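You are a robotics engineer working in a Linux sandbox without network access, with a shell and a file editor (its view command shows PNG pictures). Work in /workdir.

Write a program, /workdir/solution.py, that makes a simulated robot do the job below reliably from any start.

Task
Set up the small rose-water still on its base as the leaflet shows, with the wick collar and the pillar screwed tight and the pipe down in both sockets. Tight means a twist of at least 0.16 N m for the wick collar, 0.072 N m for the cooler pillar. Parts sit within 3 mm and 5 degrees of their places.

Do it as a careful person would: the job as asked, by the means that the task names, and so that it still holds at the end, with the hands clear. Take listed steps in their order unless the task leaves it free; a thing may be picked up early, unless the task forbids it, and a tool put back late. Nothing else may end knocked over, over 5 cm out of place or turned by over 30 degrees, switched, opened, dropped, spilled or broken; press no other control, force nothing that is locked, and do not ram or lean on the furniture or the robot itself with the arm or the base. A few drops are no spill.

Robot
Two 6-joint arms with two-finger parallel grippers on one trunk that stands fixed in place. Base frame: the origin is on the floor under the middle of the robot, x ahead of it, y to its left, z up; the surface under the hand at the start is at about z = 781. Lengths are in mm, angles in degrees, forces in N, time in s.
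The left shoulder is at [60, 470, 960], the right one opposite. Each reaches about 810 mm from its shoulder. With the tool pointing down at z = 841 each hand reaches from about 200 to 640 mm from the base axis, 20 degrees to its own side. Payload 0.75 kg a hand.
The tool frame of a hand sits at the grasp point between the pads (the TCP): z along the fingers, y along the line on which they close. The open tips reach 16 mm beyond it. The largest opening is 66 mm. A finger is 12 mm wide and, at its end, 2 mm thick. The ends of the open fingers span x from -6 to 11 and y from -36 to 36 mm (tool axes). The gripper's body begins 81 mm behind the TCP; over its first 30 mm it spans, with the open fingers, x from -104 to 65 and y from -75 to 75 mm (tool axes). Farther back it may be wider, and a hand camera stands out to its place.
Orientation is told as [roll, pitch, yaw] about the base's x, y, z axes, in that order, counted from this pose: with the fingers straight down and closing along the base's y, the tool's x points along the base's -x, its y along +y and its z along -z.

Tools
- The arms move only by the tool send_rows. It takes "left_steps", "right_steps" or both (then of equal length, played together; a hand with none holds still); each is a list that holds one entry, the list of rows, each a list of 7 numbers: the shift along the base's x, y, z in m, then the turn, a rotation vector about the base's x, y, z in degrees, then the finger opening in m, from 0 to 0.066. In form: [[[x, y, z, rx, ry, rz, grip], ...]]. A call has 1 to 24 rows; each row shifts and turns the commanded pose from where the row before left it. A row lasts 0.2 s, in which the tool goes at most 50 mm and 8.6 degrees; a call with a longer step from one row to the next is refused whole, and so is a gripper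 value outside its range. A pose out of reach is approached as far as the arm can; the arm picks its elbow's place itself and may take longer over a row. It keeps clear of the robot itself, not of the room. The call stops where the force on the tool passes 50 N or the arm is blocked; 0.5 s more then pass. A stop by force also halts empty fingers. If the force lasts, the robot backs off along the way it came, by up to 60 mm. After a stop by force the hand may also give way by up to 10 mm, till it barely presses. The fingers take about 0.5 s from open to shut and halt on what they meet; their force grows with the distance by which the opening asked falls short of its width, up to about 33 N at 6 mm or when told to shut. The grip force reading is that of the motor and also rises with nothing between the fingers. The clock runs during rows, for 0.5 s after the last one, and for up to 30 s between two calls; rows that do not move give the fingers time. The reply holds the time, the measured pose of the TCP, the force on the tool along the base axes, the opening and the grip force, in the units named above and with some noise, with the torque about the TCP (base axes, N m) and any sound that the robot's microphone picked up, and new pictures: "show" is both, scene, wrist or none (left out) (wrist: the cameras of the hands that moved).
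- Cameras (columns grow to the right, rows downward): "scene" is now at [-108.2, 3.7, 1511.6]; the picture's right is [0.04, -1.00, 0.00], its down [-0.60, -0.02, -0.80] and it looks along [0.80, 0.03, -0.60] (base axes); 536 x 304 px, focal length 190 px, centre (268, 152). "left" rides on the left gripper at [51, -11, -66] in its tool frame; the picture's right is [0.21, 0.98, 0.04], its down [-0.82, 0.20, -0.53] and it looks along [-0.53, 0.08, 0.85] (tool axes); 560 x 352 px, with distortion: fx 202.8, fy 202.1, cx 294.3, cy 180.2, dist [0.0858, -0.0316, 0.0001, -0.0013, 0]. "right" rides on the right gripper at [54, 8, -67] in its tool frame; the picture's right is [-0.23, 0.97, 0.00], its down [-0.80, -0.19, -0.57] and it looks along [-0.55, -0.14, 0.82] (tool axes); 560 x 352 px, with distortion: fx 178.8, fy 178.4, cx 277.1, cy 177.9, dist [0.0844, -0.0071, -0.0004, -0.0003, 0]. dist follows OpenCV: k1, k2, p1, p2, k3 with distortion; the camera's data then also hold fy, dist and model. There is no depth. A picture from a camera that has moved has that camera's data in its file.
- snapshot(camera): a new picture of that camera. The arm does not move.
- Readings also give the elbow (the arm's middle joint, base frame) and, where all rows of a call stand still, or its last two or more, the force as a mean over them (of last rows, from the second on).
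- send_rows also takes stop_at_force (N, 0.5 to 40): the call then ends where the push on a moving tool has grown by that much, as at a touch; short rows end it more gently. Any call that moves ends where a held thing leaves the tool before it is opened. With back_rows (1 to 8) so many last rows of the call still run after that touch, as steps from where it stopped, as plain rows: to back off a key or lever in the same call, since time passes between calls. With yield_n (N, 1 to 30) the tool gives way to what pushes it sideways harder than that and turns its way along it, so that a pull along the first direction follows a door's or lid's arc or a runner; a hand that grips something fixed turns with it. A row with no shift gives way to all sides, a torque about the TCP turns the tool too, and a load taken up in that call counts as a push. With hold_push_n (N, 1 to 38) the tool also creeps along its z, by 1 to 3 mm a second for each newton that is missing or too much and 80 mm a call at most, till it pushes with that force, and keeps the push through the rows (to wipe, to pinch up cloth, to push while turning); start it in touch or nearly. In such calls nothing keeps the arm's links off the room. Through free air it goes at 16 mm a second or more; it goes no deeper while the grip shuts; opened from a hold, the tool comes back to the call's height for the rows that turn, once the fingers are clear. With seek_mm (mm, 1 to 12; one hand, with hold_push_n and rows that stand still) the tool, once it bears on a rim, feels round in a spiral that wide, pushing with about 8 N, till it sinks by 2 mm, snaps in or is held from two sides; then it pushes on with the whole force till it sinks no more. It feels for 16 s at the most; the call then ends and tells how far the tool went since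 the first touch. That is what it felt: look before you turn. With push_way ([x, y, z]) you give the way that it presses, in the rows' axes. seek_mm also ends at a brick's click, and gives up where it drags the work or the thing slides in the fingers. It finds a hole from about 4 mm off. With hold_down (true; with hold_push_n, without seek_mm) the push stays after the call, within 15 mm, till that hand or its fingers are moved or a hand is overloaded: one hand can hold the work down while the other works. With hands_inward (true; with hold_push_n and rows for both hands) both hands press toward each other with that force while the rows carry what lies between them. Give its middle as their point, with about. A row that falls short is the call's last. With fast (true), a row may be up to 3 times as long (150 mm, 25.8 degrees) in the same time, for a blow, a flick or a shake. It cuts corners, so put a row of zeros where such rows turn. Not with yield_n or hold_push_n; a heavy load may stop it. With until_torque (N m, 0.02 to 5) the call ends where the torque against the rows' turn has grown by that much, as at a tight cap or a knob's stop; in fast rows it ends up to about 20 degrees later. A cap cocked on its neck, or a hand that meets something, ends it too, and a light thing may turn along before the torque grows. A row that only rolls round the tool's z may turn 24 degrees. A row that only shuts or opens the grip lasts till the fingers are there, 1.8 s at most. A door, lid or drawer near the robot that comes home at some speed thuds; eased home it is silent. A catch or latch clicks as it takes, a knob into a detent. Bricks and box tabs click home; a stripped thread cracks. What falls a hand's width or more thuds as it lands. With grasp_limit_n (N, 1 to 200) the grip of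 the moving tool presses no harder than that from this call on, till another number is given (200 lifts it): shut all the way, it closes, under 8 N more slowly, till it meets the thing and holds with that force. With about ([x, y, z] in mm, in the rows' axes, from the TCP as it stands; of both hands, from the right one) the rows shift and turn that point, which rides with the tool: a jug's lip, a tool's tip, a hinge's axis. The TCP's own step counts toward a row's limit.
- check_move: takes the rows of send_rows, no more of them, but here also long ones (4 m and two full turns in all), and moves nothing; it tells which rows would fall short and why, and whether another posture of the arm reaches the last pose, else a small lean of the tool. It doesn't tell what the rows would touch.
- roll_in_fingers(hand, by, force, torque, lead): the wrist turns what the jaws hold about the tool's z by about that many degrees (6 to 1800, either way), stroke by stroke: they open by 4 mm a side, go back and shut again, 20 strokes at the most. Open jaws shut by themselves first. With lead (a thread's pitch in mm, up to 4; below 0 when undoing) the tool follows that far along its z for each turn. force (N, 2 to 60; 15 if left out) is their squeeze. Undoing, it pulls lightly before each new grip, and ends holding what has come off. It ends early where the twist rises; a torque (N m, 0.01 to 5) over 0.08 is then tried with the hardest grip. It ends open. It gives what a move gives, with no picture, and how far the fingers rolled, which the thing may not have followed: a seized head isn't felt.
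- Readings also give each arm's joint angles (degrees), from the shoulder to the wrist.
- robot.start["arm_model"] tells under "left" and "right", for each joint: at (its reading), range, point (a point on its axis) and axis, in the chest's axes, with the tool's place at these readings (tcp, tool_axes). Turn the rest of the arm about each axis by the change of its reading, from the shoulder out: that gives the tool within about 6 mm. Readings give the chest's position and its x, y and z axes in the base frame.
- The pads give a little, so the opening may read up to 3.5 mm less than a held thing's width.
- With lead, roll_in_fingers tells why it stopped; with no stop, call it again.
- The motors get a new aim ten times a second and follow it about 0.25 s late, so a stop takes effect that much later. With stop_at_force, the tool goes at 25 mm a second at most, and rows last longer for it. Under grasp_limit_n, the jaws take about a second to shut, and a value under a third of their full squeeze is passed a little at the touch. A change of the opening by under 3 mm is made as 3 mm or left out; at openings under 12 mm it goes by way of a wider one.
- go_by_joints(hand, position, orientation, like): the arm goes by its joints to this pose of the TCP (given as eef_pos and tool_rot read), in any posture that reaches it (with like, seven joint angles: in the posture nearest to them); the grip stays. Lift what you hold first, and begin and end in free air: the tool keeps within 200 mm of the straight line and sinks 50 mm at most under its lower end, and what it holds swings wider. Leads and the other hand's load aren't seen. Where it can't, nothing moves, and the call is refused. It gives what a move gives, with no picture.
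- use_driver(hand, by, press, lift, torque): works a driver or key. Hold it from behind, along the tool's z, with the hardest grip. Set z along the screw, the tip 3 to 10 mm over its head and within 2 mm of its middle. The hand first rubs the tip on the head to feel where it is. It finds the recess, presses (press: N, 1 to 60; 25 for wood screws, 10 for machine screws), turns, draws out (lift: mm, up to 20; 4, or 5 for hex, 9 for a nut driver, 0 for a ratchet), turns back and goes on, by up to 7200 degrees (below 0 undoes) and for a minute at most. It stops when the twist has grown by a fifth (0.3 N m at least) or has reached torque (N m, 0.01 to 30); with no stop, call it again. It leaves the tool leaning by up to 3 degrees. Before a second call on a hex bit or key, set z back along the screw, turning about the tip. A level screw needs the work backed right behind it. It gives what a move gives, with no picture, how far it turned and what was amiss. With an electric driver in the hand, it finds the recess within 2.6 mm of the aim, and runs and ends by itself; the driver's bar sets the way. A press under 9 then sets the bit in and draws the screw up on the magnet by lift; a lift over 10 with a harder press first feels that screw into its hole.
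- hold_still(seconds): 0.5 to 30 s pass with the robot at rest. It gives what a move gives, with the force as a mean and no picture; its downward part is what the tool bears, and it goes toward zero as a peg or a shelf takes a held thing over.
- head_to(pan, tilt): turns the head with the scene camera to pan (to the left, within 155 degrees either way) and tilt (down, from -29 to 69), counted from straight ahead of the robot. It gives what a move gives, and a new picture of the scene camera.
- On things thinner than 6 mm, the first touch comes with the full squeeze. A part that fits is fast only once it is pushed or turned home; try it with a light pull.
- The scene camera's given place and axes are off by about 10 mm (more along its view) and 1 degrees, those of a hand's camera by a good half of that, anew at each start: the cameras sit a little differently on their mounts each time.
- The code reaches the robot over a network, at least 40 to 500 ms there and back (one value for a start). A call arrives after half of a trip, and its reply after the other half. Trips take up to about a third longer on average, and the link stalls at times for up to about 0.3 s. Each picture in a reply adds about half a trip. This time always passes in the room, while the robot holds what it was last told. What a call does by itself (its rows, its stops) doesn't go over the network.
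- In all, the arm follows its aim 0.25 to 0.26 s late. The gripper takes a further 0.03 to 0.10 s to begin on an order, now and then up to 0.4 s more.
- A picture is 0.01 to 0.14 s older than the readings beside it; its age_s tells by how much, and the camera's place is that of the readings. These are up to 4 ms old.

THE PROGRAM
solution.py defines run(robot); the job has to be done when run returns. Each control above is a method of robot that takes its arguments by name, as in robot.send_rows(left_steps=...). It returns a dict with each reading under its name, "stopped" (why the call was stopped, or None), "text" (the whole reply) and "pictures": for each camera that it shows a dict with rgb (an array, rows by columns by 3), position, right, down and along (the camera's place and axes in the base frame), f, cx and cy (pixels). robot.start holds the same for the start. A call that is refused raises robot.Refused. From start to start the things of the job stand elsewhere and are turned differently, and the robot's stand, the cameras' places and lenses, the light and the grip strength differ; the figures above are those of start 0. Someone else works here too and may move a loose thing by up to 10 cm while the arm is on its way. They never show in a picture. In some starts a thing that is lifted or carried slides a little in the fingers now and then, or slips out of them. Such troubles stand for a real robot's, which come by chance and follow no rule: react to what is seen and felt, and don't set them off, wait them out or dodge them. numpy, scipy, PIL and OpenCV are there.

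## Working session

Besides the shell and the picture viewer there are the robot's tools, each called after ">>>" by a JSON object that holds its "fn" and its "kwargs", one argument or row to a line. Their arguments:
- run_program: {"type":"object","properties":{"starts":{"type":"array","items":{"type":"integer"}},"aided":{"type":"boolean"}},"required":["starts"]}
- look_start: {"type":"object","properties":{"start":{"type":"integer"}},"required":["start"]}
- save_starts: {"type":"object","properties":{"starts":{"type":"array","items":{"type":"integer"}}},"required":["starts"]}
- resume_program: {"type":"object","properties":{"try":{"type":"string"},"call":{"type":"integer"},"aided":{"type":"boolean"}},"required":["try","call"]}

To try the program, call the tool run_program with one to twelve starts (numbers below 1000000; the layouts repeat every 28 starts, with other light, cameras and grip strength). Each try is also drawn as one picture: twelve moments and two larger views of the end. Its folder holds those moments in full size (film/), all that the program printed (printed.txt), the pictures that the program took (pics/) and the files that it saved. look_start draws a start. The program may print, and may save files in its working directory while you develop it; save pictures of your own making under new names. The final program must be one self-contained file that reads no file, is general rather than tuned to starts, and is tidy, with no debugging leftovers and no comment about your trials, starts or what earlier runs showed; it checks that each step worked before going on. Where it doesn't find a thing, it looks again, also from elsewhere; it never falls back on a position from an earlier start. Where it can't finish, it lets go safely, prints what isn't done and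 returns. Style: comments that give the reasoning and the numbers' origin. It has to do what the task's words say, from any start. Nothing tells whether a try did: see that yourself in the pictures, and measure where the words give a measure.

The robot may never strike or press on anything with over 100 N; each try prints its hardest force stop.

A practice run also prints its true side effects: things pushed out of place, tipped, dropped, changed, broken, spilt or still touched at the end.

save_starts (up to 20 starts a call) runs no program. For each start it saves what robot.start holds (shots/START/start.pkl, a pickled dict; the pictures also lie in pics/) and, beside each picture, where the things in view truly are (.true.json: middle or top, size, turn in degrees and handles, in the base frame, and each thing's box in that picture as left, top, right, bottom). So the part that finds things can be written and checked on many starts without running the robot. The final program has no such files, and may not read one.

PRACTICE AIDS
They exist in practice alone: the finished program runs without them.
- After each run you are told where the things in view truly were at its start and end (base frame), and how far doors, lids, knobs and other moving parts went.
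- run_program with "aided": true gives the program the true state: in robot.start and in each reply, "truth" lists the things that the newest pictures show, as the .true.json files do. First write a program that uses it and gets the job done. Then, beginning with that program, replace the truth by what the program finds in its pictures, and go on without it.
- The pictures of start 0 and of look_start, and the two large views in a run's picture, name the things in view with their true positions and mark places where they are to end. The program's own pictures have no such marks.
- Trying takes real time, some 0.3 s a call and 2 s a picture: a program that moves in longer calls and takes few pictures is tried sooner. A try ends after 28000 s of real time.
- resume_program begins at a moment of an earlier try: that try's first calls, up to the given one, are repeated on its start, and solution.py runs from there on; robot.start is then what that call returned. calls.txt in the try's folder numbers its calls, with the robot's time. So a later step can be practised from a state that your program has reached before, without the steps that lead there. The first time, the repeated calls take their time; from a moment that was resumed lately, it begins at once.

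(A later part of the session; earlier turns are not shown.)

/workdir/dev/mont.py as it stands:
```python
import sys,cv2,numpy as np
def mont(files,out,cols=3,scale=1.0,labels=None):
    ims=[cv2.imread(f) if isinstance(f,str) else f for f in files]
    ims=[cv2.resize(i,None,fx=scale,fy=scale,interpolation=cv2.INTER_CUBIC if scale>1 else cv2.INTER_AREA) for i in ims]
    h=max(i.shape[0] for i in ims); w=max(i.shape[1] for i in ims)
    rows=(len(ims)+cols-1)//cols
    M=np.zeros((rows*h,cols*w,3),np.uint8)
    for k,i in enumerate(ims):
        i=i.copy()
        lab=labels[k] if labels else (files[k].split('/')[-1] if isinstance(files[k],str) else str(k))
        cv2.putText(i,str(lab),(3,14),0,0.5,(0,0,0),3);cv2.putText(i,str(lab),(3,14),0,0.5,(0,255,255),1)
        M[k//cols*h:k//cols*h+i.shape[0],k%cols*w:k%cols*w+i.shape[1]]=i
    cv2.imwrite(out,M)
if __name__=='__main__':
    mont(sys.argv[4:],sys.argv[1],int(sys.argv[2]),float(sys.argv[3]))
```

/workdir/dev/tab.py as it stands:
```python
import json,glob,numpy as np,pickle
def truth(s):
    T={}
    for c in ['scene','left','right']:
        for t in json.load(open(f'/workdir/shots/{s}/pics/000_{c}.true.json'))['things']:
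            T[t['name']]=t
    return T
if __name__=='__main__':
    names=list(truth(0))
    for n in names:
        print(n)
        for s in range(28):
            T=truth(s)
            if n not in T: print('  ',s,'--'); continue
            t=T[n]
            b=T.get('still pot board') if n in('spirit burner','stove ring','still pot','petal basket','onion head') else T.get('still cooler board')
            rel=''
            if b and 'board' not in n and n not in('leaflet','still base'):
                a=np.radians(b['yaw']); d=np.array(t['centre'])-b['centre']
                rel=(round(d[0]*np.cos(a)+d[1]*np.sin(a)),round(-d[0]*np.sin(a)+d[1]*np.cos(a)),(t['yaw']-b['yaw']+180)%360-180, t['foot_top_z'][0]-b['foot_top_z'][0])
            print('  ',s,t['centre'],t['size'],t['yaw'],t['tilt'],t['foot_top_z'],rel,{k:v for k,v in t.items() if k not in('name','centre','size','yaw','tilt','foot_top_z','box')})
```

View /workdir/dev/m1.png

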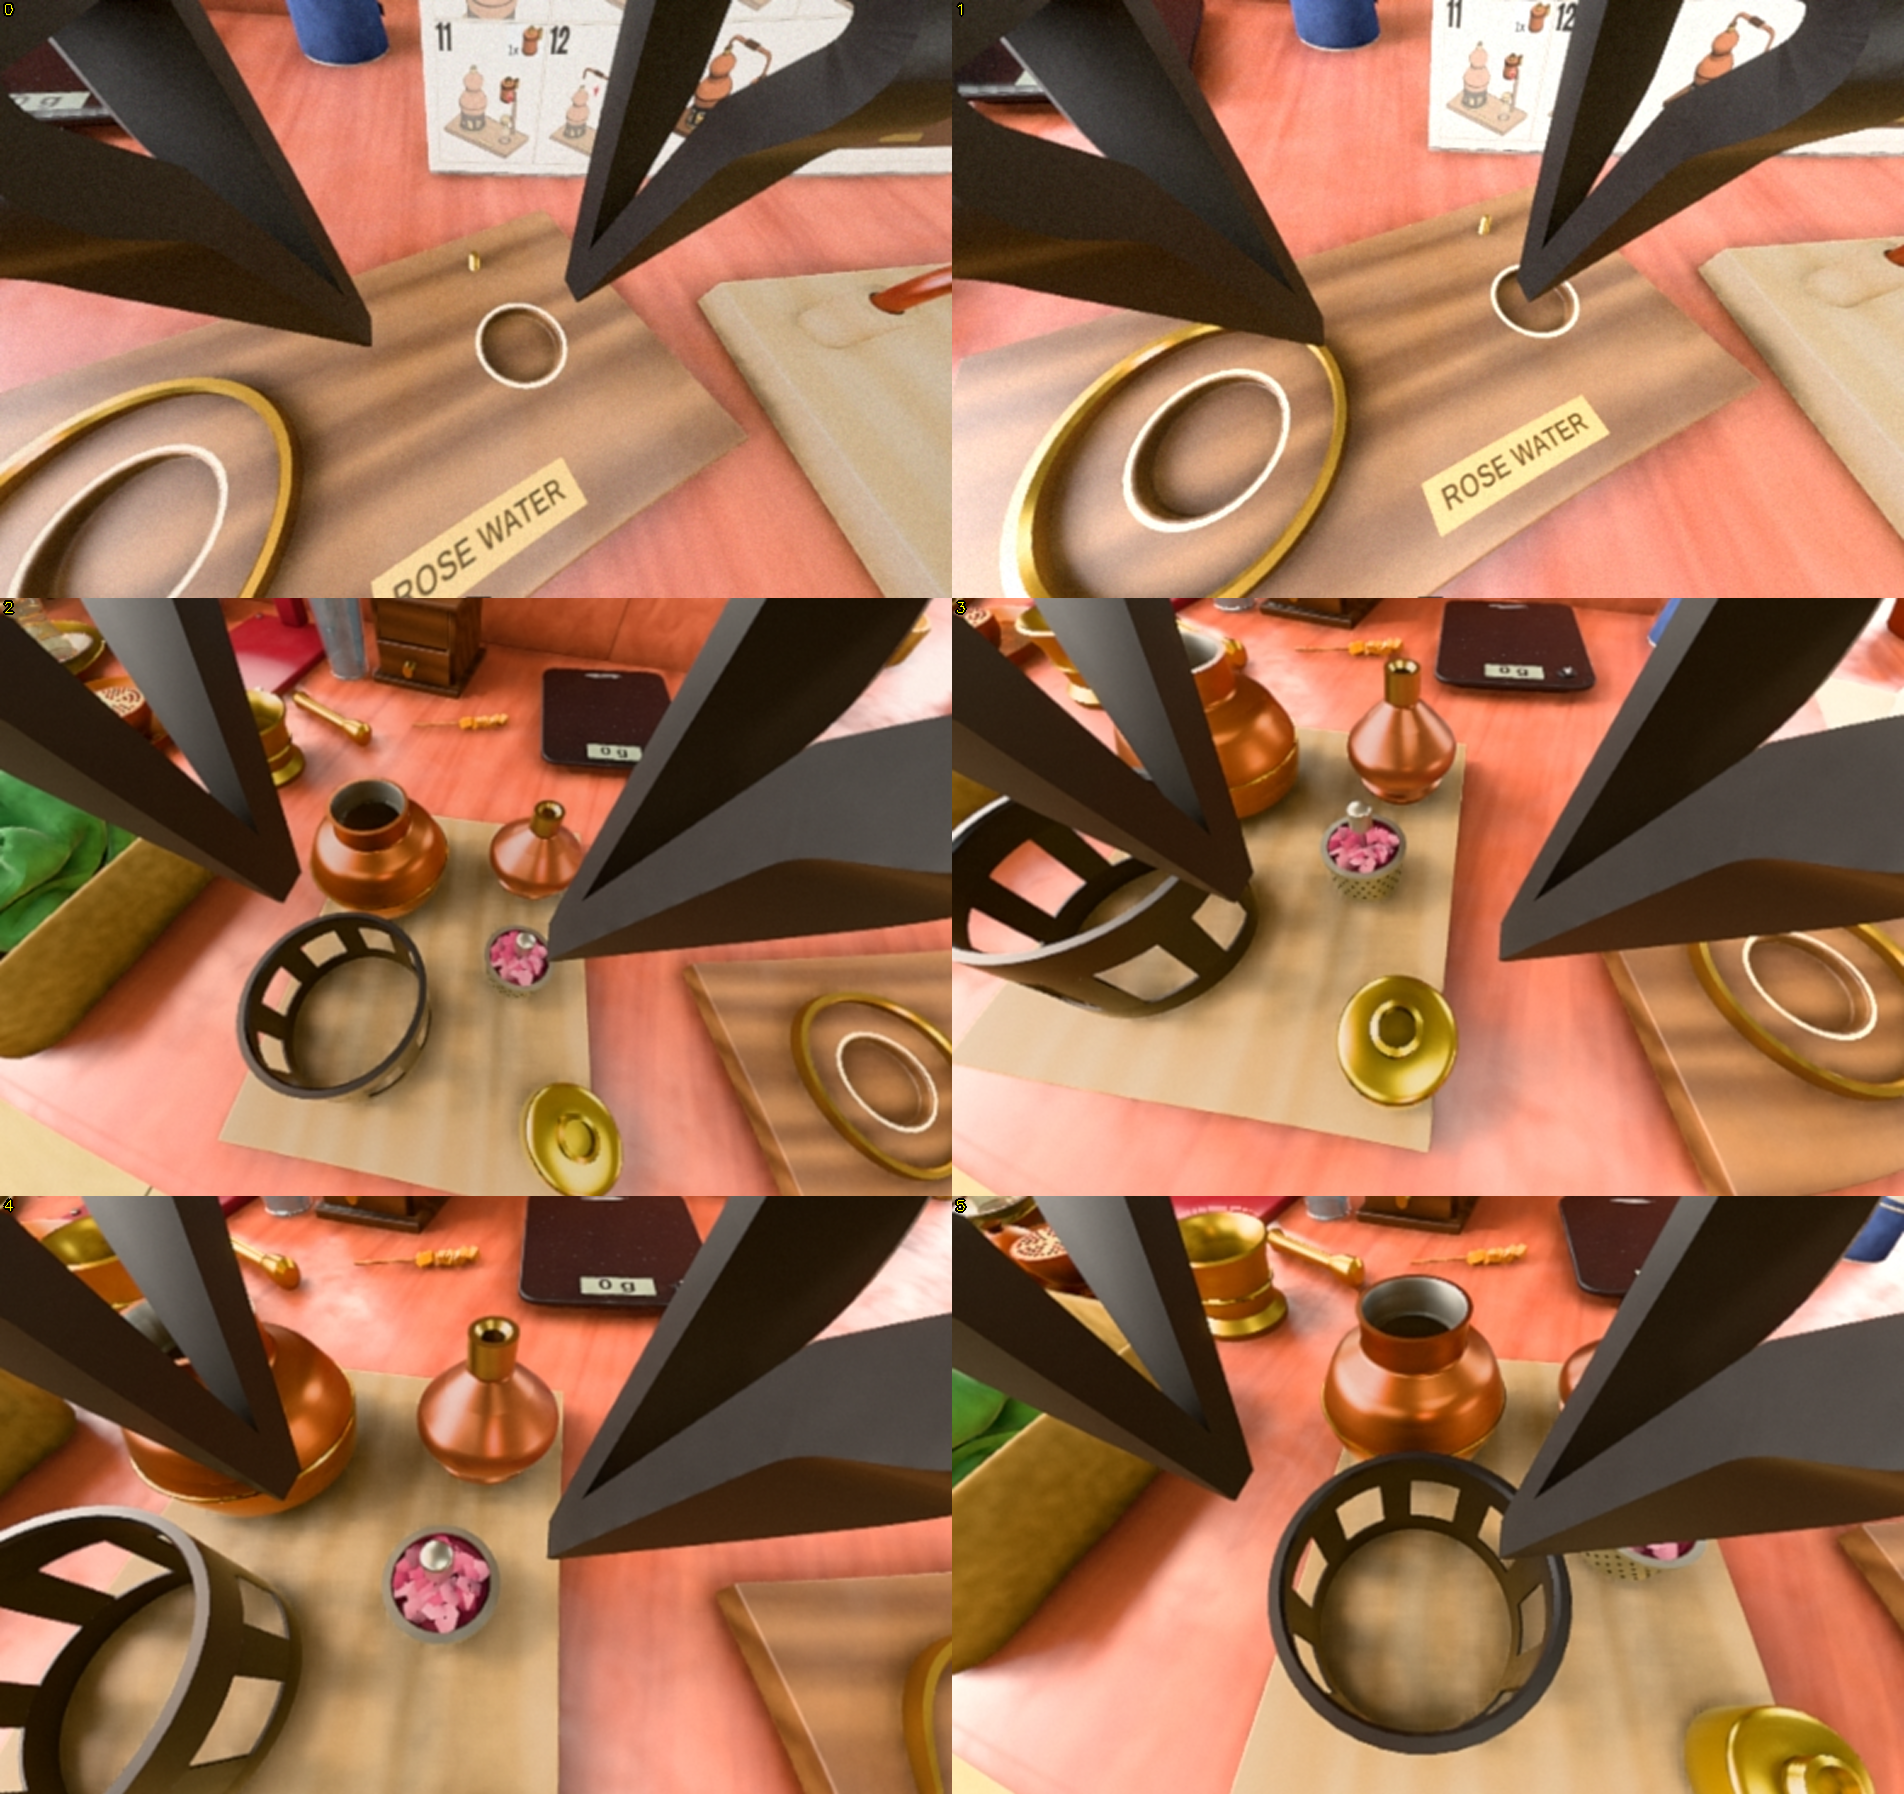

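```bash
cd /workdir && cat > dev/kin0.py <<'EOF'
import numpy as np, pickle, time
from scipy.spatial.transform import Rotation as Ro
DOWN=np.diag([-1.,1,-1])
SIDE={'left':-1.0,'right':1.0}
def rpy(a): return Ro.from_euler('xyz',a,degrees=True).as_matrix()@DOWN
def Rx(a): c,s=np.cos(np.radians(a)),np.sin(np.radians(a)); return np.array([[1,0,0],[0,c,-s],[0,s,c]])
def Ry(a): c,s=np.cos(np.radians(a)),np.sin(np.radians(a)); return np.array([[c,0,s],[0,1,0],[-s,0,c]])
def Rz(a): c,s=np.cos(np.radians(a)),np.sin(np.radians(a)); return np.array([[c,-s,0],[s,c,0],[0,0,1]])
UP=np.array([60.,0,300]); L1=np.hypot(60,300); A1=np.degrees(np.arctan2(60,300)); L2=300.; L3=199.8
def shoulder(h): return np.array([60,-470*SIDE[h],960.])
def fk(h,q):
    s=SIDE[h]
    R=Rz(s*q[0])@Ry(q[1]); p=shoulder(h)+R@UP
    R=R@Ry(q[2]); p=p+R[:,2]*L2
    R=R@Rz(s*q[3])@Ry(q[4])@Rz(s*q[5])
    return p+R[:,2]*L3,R
def ik(h,p,R,flip=False):
    s=SIDE[h]
    w=p-R[:,2]*L3-shoulder(h); d=np.linalg.norm(w)
    c=(d*d-L1*L1-L2*L2)/(2*L1*L2)
    if abs(c)>1: return None
    b=np.arccos(c); q1=np.degrees(np.arctan2(w[1],w[0]))
    q2=np.degrees(np.arctan2(np.hypot(w[0],w[1]),w[2])-np.arctan2(L2*np.sin(b),L1+L2*np.cos(b)))-A1
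    q3=np.degrees(b)+A1
    M=(Rz(q1)@Ry(q2+q3)).T@R
    g=-1 if flip else 1
    q5=g*np.degrees(np.arccos(np.clip(M[2,2],-1,1)))
    q4=np.degrees(np.arctan2(g*M[1,2],g*M[0,2])); q6=np.degrees(np.arctan2(g*M[2,1],-g*M[2,0]))
    return np.array([s*q1,q2,q3,s*q4,q5,s*q6])
def tool(az,tilt,roll=0): return Rz(az)@Ry(-tilt)@DOWN@Rz(roll)
def J6(r,h): return np.delete(np.array(r[h+'_joint angles']),2)
class B:
    def __init__(s,robot):
        s.r=robot; s.last=robot.start; s.log=[]; s.cmd={h:s.pose(h) for h in SIDE}; s.grip={h:66 for h in SIDE}
        s.rec()
    def rec(s,**k): s.log.append(dict(s.last,cmd=dict(s.cmd),wall=time.time(),**k))
    def pose(s,h): return np.array(s.last[h+'_eef_pos'],float),rpy(s.last[h+'_tool_rot'])
    def move(s,h,p,R,grip=None,show=None,rest=1,v=40,**kw):
        p0,Ra=s.cmd[h]; p=np.array(p,float)
        if grip is not None: s.grip[h]=grip
        grip=s.grip[h]
        d=p-p0; rv=Ro.from_matrix(R@Ra.T).as_rotvec(degrees=True)
        n=int(max(1,np.ceil(np.linalg.norm(d)/v),np.ceil(np.linalg.norm(rv)/8)))
        rows=[[*(d/n/1000),*(rv/n),grip/1000]]*n+[[0]*6+[grip/1000]]*rest
        while rows:
            a={h+'_steps':[[list(map(float,r)) for r in rows[:24]]]}; rows=rows[24:]
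            if show and not rows:a['show']=show
            s.last=s.r.send_rows(**a,**kw)
        s.cmd[h]=(p,R); s.rec(hand=h)
        if s.last['stopped'] or any('reach' in k for k in s.last): print('!!',s.last['text'])
        return s.last
    def save(s): pickle.dump(s.log,open('log.pkl','wb'))
EOF
python3 - <<'EOF'
import sys; sys.path.insert(0,'/workdir/dev')
from kin0 import *
L=pickle.load(open('/workdir/runs/004_start0/log.pkl','rb'))
for r in L[::2]:
  for h in SIDE:
    p,R=fk(h,J6(r,h)); print(h,np.round(p-r[h+'_eef_pos'],1),np.round(Ro.from_matrix(R@rpy(r[h+'_tool_rot']).T).as_rotvec(degrees=True),2),np.round(ik(h,np.array(r[h+'_eef_pos']),rpy(r[h+'_tool_rot']))-J6(r,h),2))
EOF
cat dev/kin0.py > solution.py; cat >> solution.py <<'EOF'
def run(robot):
    import os
    try: print(os.listdir('/workdir'),os.listdir('/workdir/dev'))
    except Exception as e: print(e)
    b=B(robot); t=time.time()
    h='right'
    q0=ik(h,np.array([520,-200,1050.]),tool(30,30))
    b.move(h,*fk(h,q0))
    for k in range(3): b.move(h,*fk(h,q0),rest=5)
    for j in range(6):
        for d in [.4,.8,1.2,1.6,2,2.5,3,4,3.6,3.2,2.8,2.4,2,1.5,1,0]:
            q=q0.copy(); q[j]+=d
            b.move(h,*fk(h,q),rest=0)
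    print(time.time()-t,b.last['time_s'])
    b.save()
EOF
```

```text
left [-0.1 -0.6  0.4] [-0.17  0.02 -0.06] [-0.   -0.08  0.22 -0.1  -0.    0.03]
right [ 0.4 -0.3 -0. ] [-0.11  0.06 -0.  ] [ 0.01 -0.1   0.15  0.06 -0.13  0.05]
left [-0.2 -0.6  0.4] [-0.17  0.02 -0.16] [-0.01 -0.05  0.18 -0.1   0.02  0.12]
right [ 0.6  0.3 -0.2] [-0.02  0.02  0.07] [-0.01 -1.48  2.92 -0.07 -1.41  0.4 ]
left [-0.2 -0.6  0.4] [-0.07  0.02 -0.16] [-0.03 -0.22  0.48 -0.05 -0.22  0.12]
right [0.4 0.1 0. ] [ 0.01 -0.01 -0.04] [-0.01 -0.12  0.23  0.01 -0.1  -0.05]
left [-0.2 -0.6  0.4] [-0.07  0.02 -0.16] [-0.03 -0.22  0.48 -0.05 -0.22  0.12]
right [ 0.2  0.1 -0.2] [-0.08 -0.01  0.06] [-0.02 -0.06  0.06  0.06 -0.    0.03]
left [-0.2 -0.6  0.4] [-0.07  0.02 -0.16] [-0.03 -0.22  0.48 -0.05 -0.22  0.12]
right [ 0.1  0.3 -0.6] [-0.03  0.01  0.04] [-0.03 -0.19  0.26  0.02 -0.09  0.03]
left [-0.2 -0.6  0.4] [-0.07  0.02 -0.16] [-0.03 -0.22  0.48 -0.05 -0.22  0.12]
right [ 0.2  0.  -0.6] [ 0.05  0.09 -0.  ] [ 0.04 -0.75  1.4  -0.09 -0.69  0.03]
left [ 0.2 -0.2 -0.2] [ 0.03 -0.02 -0.13] [-0.02 -0.06  0.06  0.03 -0.    0.11]
right [-0.1  0.6 -0.3] [0.03 0.1  0.02] [-0.04 -0.17  0.24 -0.06 -0.16 -0.04]
left [ 0.3  0.2 -0.7] [-0.   0.1  0. ] [ 0.05 -0.52  0.91 -0.05 -0.47  0.04]
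right [ 0.2 -0.2 -0.3] [0.03 0.1  0.02] [ 0.05 -0.19  0.27 -0.06 -0.17  0.05]
left [ 0.  -0.  -0.5] [ 0.05  0.11 -0.02] [-0.   -0.12  0.08  0.   -0.09  0.02]
right [ 0.2 -0.3 -0.3] [0.03 0.1  0.02] [ 0.06 -0.17  0.24 -0.06 -0.16  0.06]
```

>>> {"fn": "run_program", "kwargs": {
  "starts": [1,3,8,13]
}}

```text
start 1: the program ran to its end; ended at 82 s after 100 calls; force stops 0; side effects: none; picture: runs/005_start1/film.png
truly, at the start (base frame, mm): still base middle [511.0, -31.0, 800.0], turned -71.0 degrees; spirit burner middle [300.0, 228.0, 823.0], turned -106.0 degrees; stove ring middle [303.0, 344.0, 838.0], turned 100.0 degrees; still pot middle [477.0, 352.0, 846.0], turned -1.0 degrees; petal basket middle [426.0, 200.0, 834.0], turned 100.0 degrees; onion head middle [512.0, 251.0, 844.0], turned 154.0 degrees; receiver bottle middle [442.0, -456.0, 841.0], turned 112.0 degrees; drip funnel middle [360.0, -300.0, 803.0], turned 148.0 degrees; cooler drum middle [530.0, -307.0, 835.0], turned -84.0 degrees; swan neck pipe middle [634.0, -361.0, 828.0], turned -89.0 degrees; wick collar middle [448.0, -362.0, 817.0], turned -113.0 degrees; cooler pillar middle [566.0, -432.0, 866.0], turned 123.0 degrees; still pot board middle [422.0, 293.0, 794.0], turned -84.0 degrees; still cooler board middle [527.0, -363.0, 807.0], turned -89.0 degrees
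truly, at the end (base frame, mm): still base middle [511.0, -31.0, 800.0], turned -71.0 degrees; spirit burner middle [300.0, 228.0, 823.0], turned -106.0 degrees; stove ring middle [303.0, 344.0, 838.0], turned 100.0 degrees; still pot middle [477.0, 352.0, 846.0], turned -1.0 degrees; petal basket middle [426.0, 200.0, 834.0], turned 100.0 degrees; onion head middle [512.0, 251.0, 844.0], turned 154.0 degrees; receiver bottle middle [442.0, -456.0, 841.0], turned 112.0 degrees; drip funnel middle [360.0, -300.0, 803.0], turned 148.0 degrees; cooler drum middle [530.0, -307.0, 835.0], turned -84.0 degrees; swan neck pipe middle [634.0, -361.0, 828.0], turned -89.0 degrees; wick collar middle [448.0, -362.0, 817.0], turned -113.0 degrees; cooler pillar middle [566.0, -432.0, 866.0], turned 123.0 degrees; still cooler board middle [527.0, -363.0, 807.0], turned -89.0 degrees; leaflet middle [802.0, -251.0, 916.0], turned -77.0 degrees; still pot board middle [422.0, 293.0, 794.0], turned -84.0 degrees
['shots', 'solution.py', 'dev', 'pics', 'start0', 'runs'] ['tab.txt', 'kin0.py', 'm2.png', 'm1.png', 'mont.py', 'tab.py']
63.76326060295105 82.1

start 3: the program ran to its end; ended at 88 s after 100 calls; force stops 0; side effects: none; picture: runs/005_start3/film.png
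truly, at the start (base frame, mm): still base middle [518.0, 74.0, 803.0], turned -101.0 degrees; spirit burner middle [329.0, 317.0, 826.0], turned 108.0 degrees; stove ring middle [322.0, 475.0, 842.0], turned -101.0 degrees; still pot middle [511.0, 462.0, 850.0], turned -154.0 degrees; petal basket middle [400.0, 316.0, 837.0], turned -62.0 degrees; onion head middle [513.0, 323.0, 848.0], turned -49.0 degrees; receiver bottle middle [439.0, -326.0, 845.0], turned 3.0 degrees; drip funnel middle [339.0, -228.0, 800.0], turned -7.0 degrees; cooler drum middle [513.0, -210.0, 839.0], turned -85.0 degrees; swan neck pipe middle [623.0, -258.0, 832.0], turned -85.0 degrees; wick collar middle [402.0, -268.0, 821.0], turned 73.0 degrees; cooler pillar middle [558.0, -336.0, 871.0], turned 45.0 degrees; still cooler board middle [513.0, -267.0, 811.0], turned -85.0 degrees; still pot board middle [425.0, 411.0, 797.0], turned -81.0 degrees
truly, at the end (base frame, mm): still base middle [518.0, 74.0, 803.0], turned -101.0 degrees; spirit burner middle [329.0, 317.0, 826.0], turned 108.0 degrees; stove ring middle [322.0, 475.0, 842.0], turned -101.0 degrees; still pot middle [511.0, 462.0, 850.0], turned -154.0 degrees; petal basket middle [400.0, 316.0, 837.0], turned -62.0 degrees; onion head middle [513.0, 323.0, 848.0], turned -49.0 degrees; receiver bottle middle [439.0, -326.0, 845.0], turned 3.0 degrees; drip funnel middle [339.0, -228.0, 800.0], turned -7.0 degrees; cooler drum middle [513.0, -210.0, 839.0], turned -85.0 degrees; swan neck pipe middle [623.0, -258.0, 832.0], turned -85.0 degrees; wick collar middle [402.0, -268.0, 821.0], turned 73.0 degrees; cooler pillar middle [558.0, -336.0, 871.0], turned 45.0 degrees; still cooler board middle [513.0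, -267.0, 811.0], turned -85.0 degrees; leaflet middle [836.0, -234.0, 919.0], turned -92.0 degrees; still pot board middle [425.0, 411.0, 797.0], turned -81.0 degrees
['shots', 'solution.py', 'dev', 'pics', 'start0', 'runs'] ['tab.txt', 'kin0.py', 'm2.png', 'm1.png', 'mont.py', 'tab.py']
67.49636602401733 87.7

start 8: the program ran to its end; ended at 83 s after 100 calls; force stops 0; side effects: none; picture: runs/005_start8/film.png
truly, at the start (base frame, mm): still base middle [479.0, 27.0, 806.0], turned -95.0 degrees; spirit burner middle [478.0, 292.0, 830.0], turned 14.0 degrees; stove ring middle [417.0, 407.0, 846.0], turned 56.0 degrees; still pot middle [565.0, 419.0, 853.0], turned 109.0 degrees; petal basket middle [369.0, 291.0, 841.0], turned -80.0 degrees; onion head middle [552.0, 295.0, 852.0], turned -122.0 degrees; receiver bottle middle [374.0, -349.0, 848.0], turned 177.0 degrees; drip funnel middle [296.0, -216.0, 809.0], turned -153.0 degrees; cooler drum middle [464.0, -233.0, 842.0], turned -86.0 degrees; swan neck pipe middle [572.0, -282.0, 834.0], turned -86.0 degrees; wick collar middle [370.0, -288.0, 823.0], turned 94.0 degrees; cooler pillar middle [507.0, -358.0, 873.0], turned 8.0 degrees; still pot board middle [490.0, 362.0, 801.0], turned -95.0 degrees; still cooler board middle [464.0, -290.0, 814.0], turned -86.0 degrees
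truly, at the end (base frame, mm): still base middle [479.0, 27.0, 806.0], turned -95.0 degrees; spirit burner middle [478.0, 292.0, 830.0], turned 14.0 degrees; stove ring middle [417.0, 407.0, 846.0], turned 56.0 degrees; still pot middle [565.0, 419.0, 853.0], turned 109.0 degrees; petal basket middle [369.0, 291.0, 841.0], turned -80.0 degrees; onion head middle [552.0, 295.0, 852.0], turned -122.0 degrees; receiver bottle middle [374.0, -349.0, 848.0], turned 177.0 degrees; drip funnel middle [296.0, -216.0, 809.0], turned -153.0 degrees; cooler drum middle [464.0, -233.0, 842.0], turned -86.0 degrees; swan neck pipe middle [572.0, -282.0, 834.0], turned -86.0 degrees; wick collar middle [370.0, -288.0, 823.0], turned 94.0 degrees; cooler pillar middle [507.0, -358.0, 873.0], turned 8.0 degrees; still cooler board middle [464.0, -290.0, 814.0], turned -86.0 degrees; still pot board middle [490.0, 362.0, 801.0], turned -95.0 degrees; leaflet middle [771.0, -254.0, 923.0], turned -88.0 degrees
['shots', 'solution.py', 'dev', 'pics', 'start0', 'runs'] ['tab.txt', 'kin0.py', 'm2.png', 'm1.png', 'mont.py', 'tab.py']
63.9627103805542 83.1

start 13: the program ran to its end; ended at 85 s after 100 calls; force stops 0; side effects: none; picture: runs/005_start13/film.png
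truly, at the start (base frame, mm): still base middle [564.0, 122.0, 805.0], turned -86.0 degrees; spirit burner middle [374.0, 368.0, 830.0], turned 16.0 degrees; stove ring middle [378.0, 481.0, 846.0], turned -108.0 degrees; still pot middle [574.0, 482.0, 854.0], turned -80.0 degrees; petal basket middle [488.0, 348.0, 841.0], turned -29.0 degrees; onion head middle [579.0, 364.0, 852.0], turned -74.0 degrees; receiver bottle middle [428.0, -263.0, 848.0], turned -69.0 degrees; drip funnel middle [450.0, -132.0, 814.0], turned 85.0 degrees; cooler drum middle [555.0, -154.0, 842.0], turned -99.0 degrees; swan neck pipe middle [653.0, -229.0, 834.0], turned -99.0 degrees; wick collar middle [419.0, -202.0, 823.0], turned 25.0 degrees; cooler pillar middle [568.0, -290.0, 874.0], turned 27.0 degrees; still cooler board middle [542.0, -211.0, 813.0], turned -99.0 degrees; still pot board middle [480.0, 434.0, 800.0], turned -86.0 degrees
truly, at the end (base frame, mm): still base middle [564.0, 122.0, 805.0], turned -86.0 degrees; spirit burner middle [374.0, 368.0, 830.0], turned 16.0 degrees; stove ring middle [378.0, 481.0, 846.0], turned -108.0 degrees; still pot middle [574.0, 482.0, 854.0], turned -80.0 degrees; petal basket middle [488.0, 348.0, 841.0], turned -29.0 degrees; onion head middle [579.0, 364.0, 852.0], turned -74.0 degrees; receiver bottle middle [428.0, -263.0, 848.0], turned -69.0 degrees; drip funnel middle [450.0, -132.0, 814.0], turned 85.0 degrees; cooler drum middle [555.0, -154.0, 842.0], turned -99.0 degrees; swan neck pipe middle [653.0, -229.0, 834.0], turned -99.0 degrees; wick collar middle [419.0, -202.0, 823.0], turned 25.0 degrees; cooler pillar middle [568.0, -290.0, 874.0], turned 27.0 degrees; still cooler board middle [542.0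, -211.0, 813.0], turned -99.0 degrees; still pot board middle [480.0, 434.0, 800.0], turned -86.0 degrees; leaflet middle [833.0, -96.0, 921.0], turned -80.0 degrees
['shots', 'solution.py', 'dev', 'pics', 'start0', 'runs'] ['tab.txt', 'kin0.py', 'm2.png', 'm1.png', 'mont.py', 'tab.py']
66.2237696647644 85.3
```

```bash
cd /workdir && python3 -c "import matplotlib; print(matplotlib.__version__)"; python3 -c "import torch" ; python3 -c "import numba"; which gcc cc; free -g; python3 - <<'EOF'
import sys; sys.path.insert(0,'/workdir/dev')
from kin0 import *
np.set_printoptions(linewidth=200,suppress=True,precision=1)
for s in (1,3):
    L=pickle.load(open(f'/workdir/runs/005_start{s}/log.pkl','rb'))
    h='right'
    print(s,L[0]['wall']%1000,L[-1]['wall']%1000)
    for r in L[1:5]: print(J6(r,h)-ik(h,*r['cmd'][h]), np.array(r[h+'_eef_pos'])-r['cmd'][h][0], r[h+'_contact_force'],r[h+'_ft_torque'])
    q0=ik(h,*L[1]['cmd'][h]);print(q0)
    for j in range(6):
        rr=L[5+16*j:21+16*j]
        if j==0: print('cmd',np.array([ik(h,*r['cmd'][h])[j]-q0[j] for r in rr]))
        print('j',j,np.array([J6(r,h)[j]-q0[j] for r in rr]))
        if j in(1,2): print('  fz',np.array([r[h+'_contact_force'][2] for r in rr])); print('  oth',np.array([J6(r,h)[3-j]-q0[3-j] for r in rr]))
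        if j==0: print('  fy',np.array([r[h+'_contact_force'][1] for r in rr]))
EOF
```

```text
               total        used        free      shared  buff/cache   available
Mem:               3           0           3           0           0           3
Swap:              0           0           0
1 683.8418226242065 747.6050474643707
[-0.3  0.3  0.3  1.1  0.2 -0.9] [-1.7 -0.5 -5.3] [-11.4, -6.7, -2.7] [-0.2, 0.21, -0.02]
[-0.3  0.3  0.3  1.1  0.2 -0.9] [-1.6 -0.5 -5.4] [-11.0, -5.5, -3.6] [-0.2, 0.21, -0.05]
[-0.3  0.3  0.3  1.1  0.2 -0.9] [-1.6 -0.5 -5.4] [-11.3, -5.4, -3.2] [-0.2, 0.23, -0.01]
[-0.3  0.3  0.3  1.1  0.2 -0.9] [-1.6 -0.5 -5.4] [-10.8, -5.6, -3.8] [-0.21, 0.25, -0.01]
[30.5 14.6 77.7 -0.3 57.7  0.6]
cmd [0.4 0.8 1.2 1.6 2.  2.5 3.  4.  3.6 3.2 2.8 2.4 2.  1.5 1.  0. ]
j 0 [-0.1  0.3  0.6  1.   1.4  2.   2.5  3.4  3.3  2.8  2.5  2.2  1.7  1.2  0.7 -0.2]
  fy [-7.4 -6.1 -6.1 -5.2 -2.7 -2.7 -3.4 -4.2 -5.2 -1.3  0.   1.8  2.   1.   3.3  2. ]
j 1 [0.3 0.4 0.7 1.1 1.7 1.9 2.4 3.4 3.5 3.5 3.5 3.5 3.5 3.4 3.1 2.1]
  fz [ 4.6 -4.4  0.4 -1.4 -5.3 -0.4  1.   2.5 -1.6 -4.9  2.8 -3.8  0.9  0.1 -2.9 -1.6]
  oth [0.6 0.6 0.6 0.6 0.3 0.3 0.3 0.3 0.2 0.2 0.2 0.2 0.2 0.2 0.2 0.2]
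j 2 [0.3 0.5 0.7 1.6 1.9 2.3 2.8 3.8 3.7 3.7 3.1 2.8 2.7 2.2 1.7 1.4]
  fz [-0.1  2.4  1.9 -0.2  2.9  3.   1.6  2.7 -3.7 -5.8 -3.3 -4.8 -5.9 -4.6 -5.7 -4.5]
  oth [1.8 1.8 1.8 1.8 1.8 1.8 1.8 1.8 1.8 1.8 1.8 1.8 1.8 1.8 1.8 1.6]
j 3 [1.1 1.7 1.8 2.4 2.5 3.2 4.  4.8 4.6 4.6 3.9 3.4 3.3 2.8 2.4 1.5]
j 4 [0.5 0.6 1.5 1.6 2.2 2.3 2.9 3.9 3.8 3.6 2.9 2.9 2.4 1.9 1.8 0.5]
j 5 [-0.9 -0.9  0.1  0.1  0.4  1.3  1.4  2.8  2.9  2.6  2.1  1.5  1.2  0.9  0.1 -1. ]
3 692.8671097755432 760.3634519577026
[-0.3 -0.5  0.7  1.   0.4 -0.8] [-3.8 -2.9 -0.5] [-12.1, -4.8, -4.0] [-0.16, 0.24, 0.0]
[-0.3 -0.5  0.7  1.   0.4 -0.8] [-3.8 -2.9 -0.5] [-11.6, -4.8, -3.8] [-0.16, 0.27, -0.01]
[-0.3 -0.5  0.7  1.   0.4 -0.8] [-3.8 -2.9 -0.4] [-11.7, -6.3, -3.6] [-0.16, 0.21, 0.0]
[-0.3 -0.5  0.7  1.   0.4 -0.8] [-3.8 -2.9 -0.4] [-11.2, -5.8, -3.6] [-0.2, 0.23, -0.01]
[30.5 14.6 77.7 -0.3 57.7  0.6]
cmd [0.4 0.8 1.2 1.6 2.  2.5 3.  4.  3.6 3.2 2.8 2.4 2.  1.5 1.  0. ]
j 0 [-0.3  0.1  0.5  1.   1.5  1.8  2.4  3.4  3.3  2.9  2.5  2.1  1.7  1.2  0.8 -0.3]
  fy [-6.7 -6.8 -7.1 -6.7 -4.6 -4.1 -6.4 -6.4 -4.7 -1.7 -3.6 -6.7 -5.4 -3.  -4.6 -3. ]
j 1 [0.1 0.4 0.8 1.2 2.  2.3 2.6 3.8 4.  4.  4.  4.  4.  3.7 3.2 2.3]
  fz [-2.4  0.3  2.9  1.9 -4.7 -1.4  1.6 -2.5 -0.2 -4.4 -4.  -2.  -0.8 -1.7  0.  -5.4]
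  oth [-0.  -0.  -0.  -0.  -0.1 -0.2 -0.  -0.  -0.2 -0.3 -0.3 -0.3 -0.3 -0.3 -0.4 -0.4]
j 2 [-0.4 -0.   0.4  1.3  1.4  1.9  2.2  3.3  3.3  3.2  3.1  2.7  2.3  1.8  1.3 -0.1]
  fz [ 3.5  3.4  3.3  2.6  2.2  1.3  0.8  2.6 -6.1 -2.1 -4.8 -6.1 -4.1 -6.5 -3.2 -5.2]
  oth [2.1 2.  2.  2.  2.  1.9 1.9 1.9 1.9 1.9 1.9 1.9 1.9 1.9 1.9 1.9]
j 3 [1.1 1.5 1.9 2.3 2.7 3.3 4.  5.  4.6 4.5 4.  3.5 3.5 2.8 2.2 1.1]
j 4 [0.3 0.8 1.5 1.6 2.1 2.9 2.9 3.8 3.9 3.5 3.5 3.  2.7 2.1 1.8 0.4]
j 5 [-0.4 -0.4 -0.2  0.8  0.9  1.3  1.6  2.9  2.9  2.5  2.5  2.2  1.4  1.   0.2 -0.8]Traceback (most recent call last):
  File "<string>", line 1, in <module>
    import matplotlib; print(matplotlib.__version__)
    ^^^^^^^^^^^^^^^^^
ModuleNotFoundError: No module named 'matplotlib'
Traceback (most recent call last):
  File "<string>", line 1, in <module>
    import torch
ModuleNotFoundError: No module named 'torch'
Traceback (most recent call last):
  File "<string>", line 1, in <module>
    import numba
ModuleNotFoundError: No module named 'numba'
which: no gcc in (/usr/local/sbin:/usr/local/bin:/usr/sbin:/usr/bin:/sbin:/bin)
which: no cc in (/usr/local/sbin:/usr/local/bin:/usr/sbin:/usr/bin:/sbin:/bin)
```

```bash
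cd /workdir
cat > solution.py <<'EOF'
import sys; sys.path.insert(0,'/workdir/dev')
from kin0 import *
LO=np.array([-175,-104,20,-170,15,-170]);HI=np.array([175,66,170,170,122,170])
def jmove(b,h,q,show=None):
    q0=ik(h,*b.cmd[h]); rows=[]; p0,R0=b.cmd[h]
    for n in range(1,60):
        P=[fk(h,q0+(q-q0)*k/n) for k in range(n+1)]
        rows=[[*((P[k+1][0]-P[k][0])/1000),*Ro.from_matrix(P[k+1][1]@P[k][1].T).as_rotvec(degrees=True),b.grip[h]/1000] for k in range(n)]
        a=np.array(rows)
        if np.linalg.norm(a[:,:3],axis=1).max()<.045 and np.linalg.norm(a[:,3:6],axis=1).max()<8.3: break
    rows.append([0]*6+[b.grip[h]/1000])
    while rows:
        a={h+'_steps':[[list(map(float,r)) for r in rows[:24]]]}; rows=rows[24:]
        if show and not rows:a['show']=show
        b.last=b.r.send_rows(**a)
        if b.last['stopped'] or any('reach' in k for k in b.last): print('!!',b.last['stopped'],[v for k,v in b.last.items() if 'reach' in k])
    b.cmd[h]=fk(h,q); b.rec(hand=h)
def run(robot):
    b=B(robot); T={t['name']:t for t in robot.start['truth']}
    c=np.array(T['still base']['centre'])
    park={h:ik(h,np.array([330,-470*SIDE[h],1100.]),tool(0,0)) for h in SIDE}
    for h in SIDE:
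        b.move(h,b.cmd[h][0]*[1,1,0]+[0,0,1070],tool(0,0)); b.move(h,*fk(h,park[h]))
    for pan,tilt in [(0,48),(-25,48),(25,48),(0,25)]:
        b.last=robot.head_to(pan=pan,tilt=tilt); b.rec()
    rng=np.random.default_rng(1)
    for h in SIDE:
        Q=[]
        while len(Q)<30:
            p=np.array([rng.uniform(300,600),SIDE[h]*rng.uniform(-480,120),rng.uniform(900,1120)])
            if p[2]<1030 and abs(p[1]-c[1])>90: continue
            d=p-shoulder(h); az=np.degrees(np.arctan2(d[1],d[0]))
            tilt=rng.uniform(0,60 if p[2]>1030 else 35)
            R=tool(az+rng.uniform(-45,45),tilt,rng.uniform(-50,50))
            q=ik(h,p,R)
            if q is None or (q<LO).any() or (q>HI).any(): continue
            v=c-(p+R@[52,0,-66]); 
            if (R@[-.54,0,.84])@v/np.linalg.norm(v)<np.cos(np.radians(48)): continue
            Q.append(q)
        hi=[q for q in Q if fk(h,q)[0][2]>=1030]; lo=[q for q in Q if fk(h,q)[0][2]<1030]
        hi.sort(key=lambda q:q[0])
        d=c-shoulder(h); az=np.degrees(np.arctan2(d[1],d[0]))
        via=ik(h,np.array([420,c[1],1060]),tool(az,40))
        for q in hi+[via]+lo+[via]: jmove(b,h,q,'both' if rng.random()<.2 else 'wrist')
        for g in (50,30,15,0,66): b.move(h,*b.cmd[h],grip=g,show='wrist',rest=2)
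        jmove(b,h,park[h])
    b.save()
EOF
```

```text
(no output)
```

>>> {"fn": "run_program", "kwargs": {
  "starts": [0,1,7],
  "aided": true
}}

```text
start 0: the program crashed; ended at 78 s after 35 calls; force stops 0; side effects: none; picture: runs/006_start0/film.png
truly, at the start (base frame, mm): still base middle [553.0, -134.0, 798.0], turned -75.0 degrees; spirit burner middle [461.0, 142.0, 821.0], turned -94.0 degrees; stove ring middle [499.0, 283.0, 837.0], turned 21.0 degrees; still pot middle [626.0, 305.0, 845.0], turned -37.0 degrees; petal basket middle [556.0, 180.0, 832.0], turned -39.0 degrees; onion head middle [650.0, 176.0, 843.0], turned 152.0 degrees; receiver bottle middle [357.0, -503.0, 842.0], turned -156.0 degrees; drip funnel middle [335.0, -381.0, 807.0], turned -140.0 degrees; cooler drum middle [442.0, -396.0, 836.0], turned -96.0 degrees; swan neck pipe middle [545.0, -466.0, 828.0], turned -96.0 degrees; wick collar middle [306.0, -447.0, 816.0], turned 9.0 degrees; cooler pillar middle [464.0, -533.0, 868.0], turned 101.0 degrees; still cooler board middle [432.0, -455.0, 806.0], turned -96.0 degrees; still pot board middle [566.0, 237.0, 791.0], turned -89.0 degrees; leaflet middle [801.0, -422.0, 914.0], turned -103.0 degrees
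truly, at the end (base frame, mm): still base middle [553.0, -134.0, 798.0], turned -75.0 degrees; spirit burner middle [461.0, 142.0, 821.0], turned -94.0 degrees; still pot middle [626.0, 305.0, 845.0], turned -37.0 degrees; petal basket middle [556.0, 180.0, 832.0], turned -39.0 degrees; onion head middle [650.0, 176.0, 843.0], turned 152.0 degrees; receiver bottle middle [357.0, -503.0, 842.0], turned -156.0 degrees; drip funnel middle [335.0, -381.0, 807.0], turned -140.0 degrees; cooler drum middle [442.0, -396.0, 836.0], turned -96.0 degrees; swan neck pipe middle [545.0, -466.0, 828.0], turned -96.0 degrees; wick collar middle [306.0, -447.0, 816.0], turned 9.0 degrees; cooler pillar middle [464.0, -533.0, 868.0], turned 101.0 degrees; still cooler board middle [432.0, -455.0, 806.0], turned -96.0 degrees; still pot board middle [566.0, 237.0, 791.0], turned -89.0 degrees
!! time_s: 1.0
left_eef_pos: [289.2, -0.5, 1062.3]
left_tool_rot: [0.0, 0.1, -0.1]
left_contact_force: [-5.2, 11.6, -5.6]
left_ft_torque: [-0.09, -0.02, -0.01]
left_finger_gap: 66.0
left_grip_force: 0.0
left_joint angles: [64.0, 44.8, 0.0, 19.3, 0.2, 115.9, 63.9]
left_elbow: [171.0, 241.8, 1131.0]
left hand out of reach, approached as far as the arm can: row 1 (row 1: the arm is stretched; short by 12.0 mm and 0.0 degrees)
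right_eef_pos: [399.8, -332.1, 1044.6]
right_tool_rot: [-0.2, 0.6, 0.1]
right_contact_force: [1.9, 1.6, 1.8]
right_ft_torque: [-0.15, 0.16, -0.04]
right_finger_gap: 66.0
right_grip_force: 0.2
right_joint angles: [22.1, 1.8, 0.0, 90.8, 0.0, 88.0, 21.9]
right_elbow: [123.9, -443.8, 1258.0]
left joints allow a turn about the tool's z of: [230.0, -110.0]
chest position: [-0.1, 0.0, 960.0]
chest axes: [[1.0, 0.0, 0.0], [0.0, 1.0, 0.0], [0.0, 0.0, 1.0]]
head pan, tilt: [2.1, 37.1]
Traceback (most recent call last):
  File "solution.py", line 44, in run
    for q in hi+[via]+lo+[via]: jmove(b,h,q,'both' if rng.random()<.2 else 'wrist')
                                ~~~~~^^^^^^^^^^^^^^^^^^^^^^^^^^^^^^^^^^^^^^^^^^^^^^
  File "solution.py", line 7, in jmove
    P=[fk(h,q0+(q-q0)*k/n) for k in range(n+1)]
                ~^~~
TypeError: unsupported operand type(s) for -: 'NoneType' and 'float'

start 1: the program ran to its end; ended at 169 s after 84 calls; force stops 0; side effects: none; picture: runs/006_start1/film.png
truly, at the start (base frame, mm): still base middle [511.0, -31.0, 800.0], turned -71.0 degrees; spirit burner middle [300.0, 228.0, 823.0], turned -106.0 degrees; stove ring middle [303.0, 344.0, 838.0], turned 100.0 degrees; still pot middle [477.0, 352.0, 846.0], turned -1.0 degrees; petal basket middle [426.0, 200.0, 834.0], turned 100.0 degrees; onion head middle [512.0, 251.0, 844.0], turned 154.0 degrees; receiver bottle middle [442.0, -456.0, 841.0], turned 112.0 degrees; drip funnel middle [360.0, -300.0, 803.0], turned 148.0 degrees; cooler drum middle [530.0, -307.0, 835.0], turned -84.0 degrees; swan neck pipe middle [634.0, -361.0, 828.0], turned -89.0 degrees; wick collar middle [448.0, -362.0, 817.0], turned -113.0 degrees; cooler pillar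 middle [566.0, -432.0, 866.0], turned 123.0 degrees; still pot board middle [422.0, 293.0, 794.0], turned -84.0 degrees; still cooler board middle [527.0, -363.0, 807.0], turned -89.0 degrees
truly, at the end (base frame, mm): still base middle [511.0, -31.0, 800.0], turned -71.0 degrees; spirit burner middle [300.0, 228.0, 823.0], turned -106.0 degrees; stove ring middle [303.0, 344.0, 838.0], turned 100.0 degrees; still pot middle [477.0, 352.0, 846.0], turned -1.0 degrees; petal basket middle [426.0, 200.0, 834.0], turned 100.0 degrees; onion head middle [512.0, 251.0, 844.0], turned 154.0 degrees; receiver bottle middle [442.0, -456.0, 841.0], turned 112.0 degrees; drip funnel middle [360.0, -300.0, 803.0], turned 148.0 degrees; cooler drum middle [530.0, -307.0, 835.0], turned -84.0 degrees; swan neck pipe middle [634.0, -361.0, 828.0], turned -89.0 degrees; wick collar middle [448.0, -362.0, 817.0], turned -113.0 degrees; cooler pillar middle [566.0, -432.0, 866.0], turned 123.0 degrees; small green t-shirt middle [333.0, 703.0, 819.0], its own corners (two of the hem, then the upper outer ends) [[319.0, 652.0, 791.0], [316.0, 718.0, 791.0], [301.0, 785.0, 791.0], [378.0, 643.0, 791.0]], the middle of its top edge [340.0, 759.0, 812.0], 20% lying open; still pot board middle [422.0, 293.0, 794.0], turned -84.0 degrees; small wicker basket middle [327.0, 701.0, 821.0], turned -83.0 degrees; still cooler board middle [527.0, -363.0, 807.0], turned -89.0 degrees

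start 7: the program ran to its end; ended at 208 s after 84 calls; force stops 0; side effects: none; picture: runs/006_start7/film.png
truly, at the start (base frame, mm): still base middle [515.0, -14.0, 795.0], turned -83.0 degrees; spirit burner middle [385.0, 233.0, 818.0], turned -12.0 degrees; stove ring middle [434.0, 374.0, 835.0], turned 147.0 degrees; still pot middle [553.0, 399.0, 843.0], turned 126.0 degrees; petal basket middle [464.0, 267.0, 830.0], turned -61.0 degrees; onion head middle [598.0, 248.0, 841.0], turned -161.0 degrees; receiver bottle middle [392.0, -406.0, 838.0], turned 159.0 degrees; drip funnel middle [378.0, -283.0, 804.0], turned 130.0 degrees; cooler drum middle [485.0, -289.0, 832.0], turned -93.0 degrees; swan neck pipe middle [592.0, -349.0, 824.0], turned -91.0 degrees; wick collar middle [357.0, -338.0, 813.0], turned 42.0 degrees; cooler pillar middle [518.0, -422.0, 864.0], turned -9.0 degrees; still cooler board middle [480.0, -348.0, 802.0], turned -91.0 degrees
truly, at the end (base frame, mm): still base middle [515.0, -14.0, 795.0], turned -83.0 degrees; spirit burner middle [385.0, 233.0, 818.0], turned -12.0 degrees; stove ring middle [434.0, 374.0, 835.0], turned 147.0 degrees; still pot middle [553.0, 399.0, 843.0], turned 126.0 degrees; petal basket middle [464.0, 267.0, 830.0], turned -61.0 degrees; onion head middle [598.0, 248.0, 841.0], turned -161.0 degrees; receiver bottle middle [392.0, -406.0, 838.0], turned 159.0 degrees; drip funnel middle [378.0, -283.0, 804.0], turned 130.0 degrees; cooler drum middle [485.0, -289.0, 832.0], turned -93.0 degrees; swan neck pipe middle [592.0, -349.0, 824.0], turned -91.0 degrees; wick collar middle [357.0, -338.0, 813.0], turned 42.0 degrees; cooler pillar middle [518.0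, -422.0, 864.0], turned -9.0 degrees; still cooler board middle [480.0, -348.0, 802.0], turned -91.0 degrees; still pot board middle [494.0, 334.0, 789.0], turned -88.0 degrees; small green t-shirt middle [369.0, 719.0, 813.0], its own corners (two of the hem, then the upper outer ends) [[352.0, 670.0, 785.0], [353.0, 736.0, 785.0], [343.0, 803.0, 785.0], [410.0, 656.0, 785.0]], the middle of its top edge [380.0, 775.0, 806.0], 20% lying open; small wicker basket middle [363.0, 717.0, 815.0], turned -86.0 degrees
truly, parts that move: kitchen scale tare button slides from 0 (shut) to 2 (open) mm: -0 at the start, -0 to -0 on the way, -0 at the end
```

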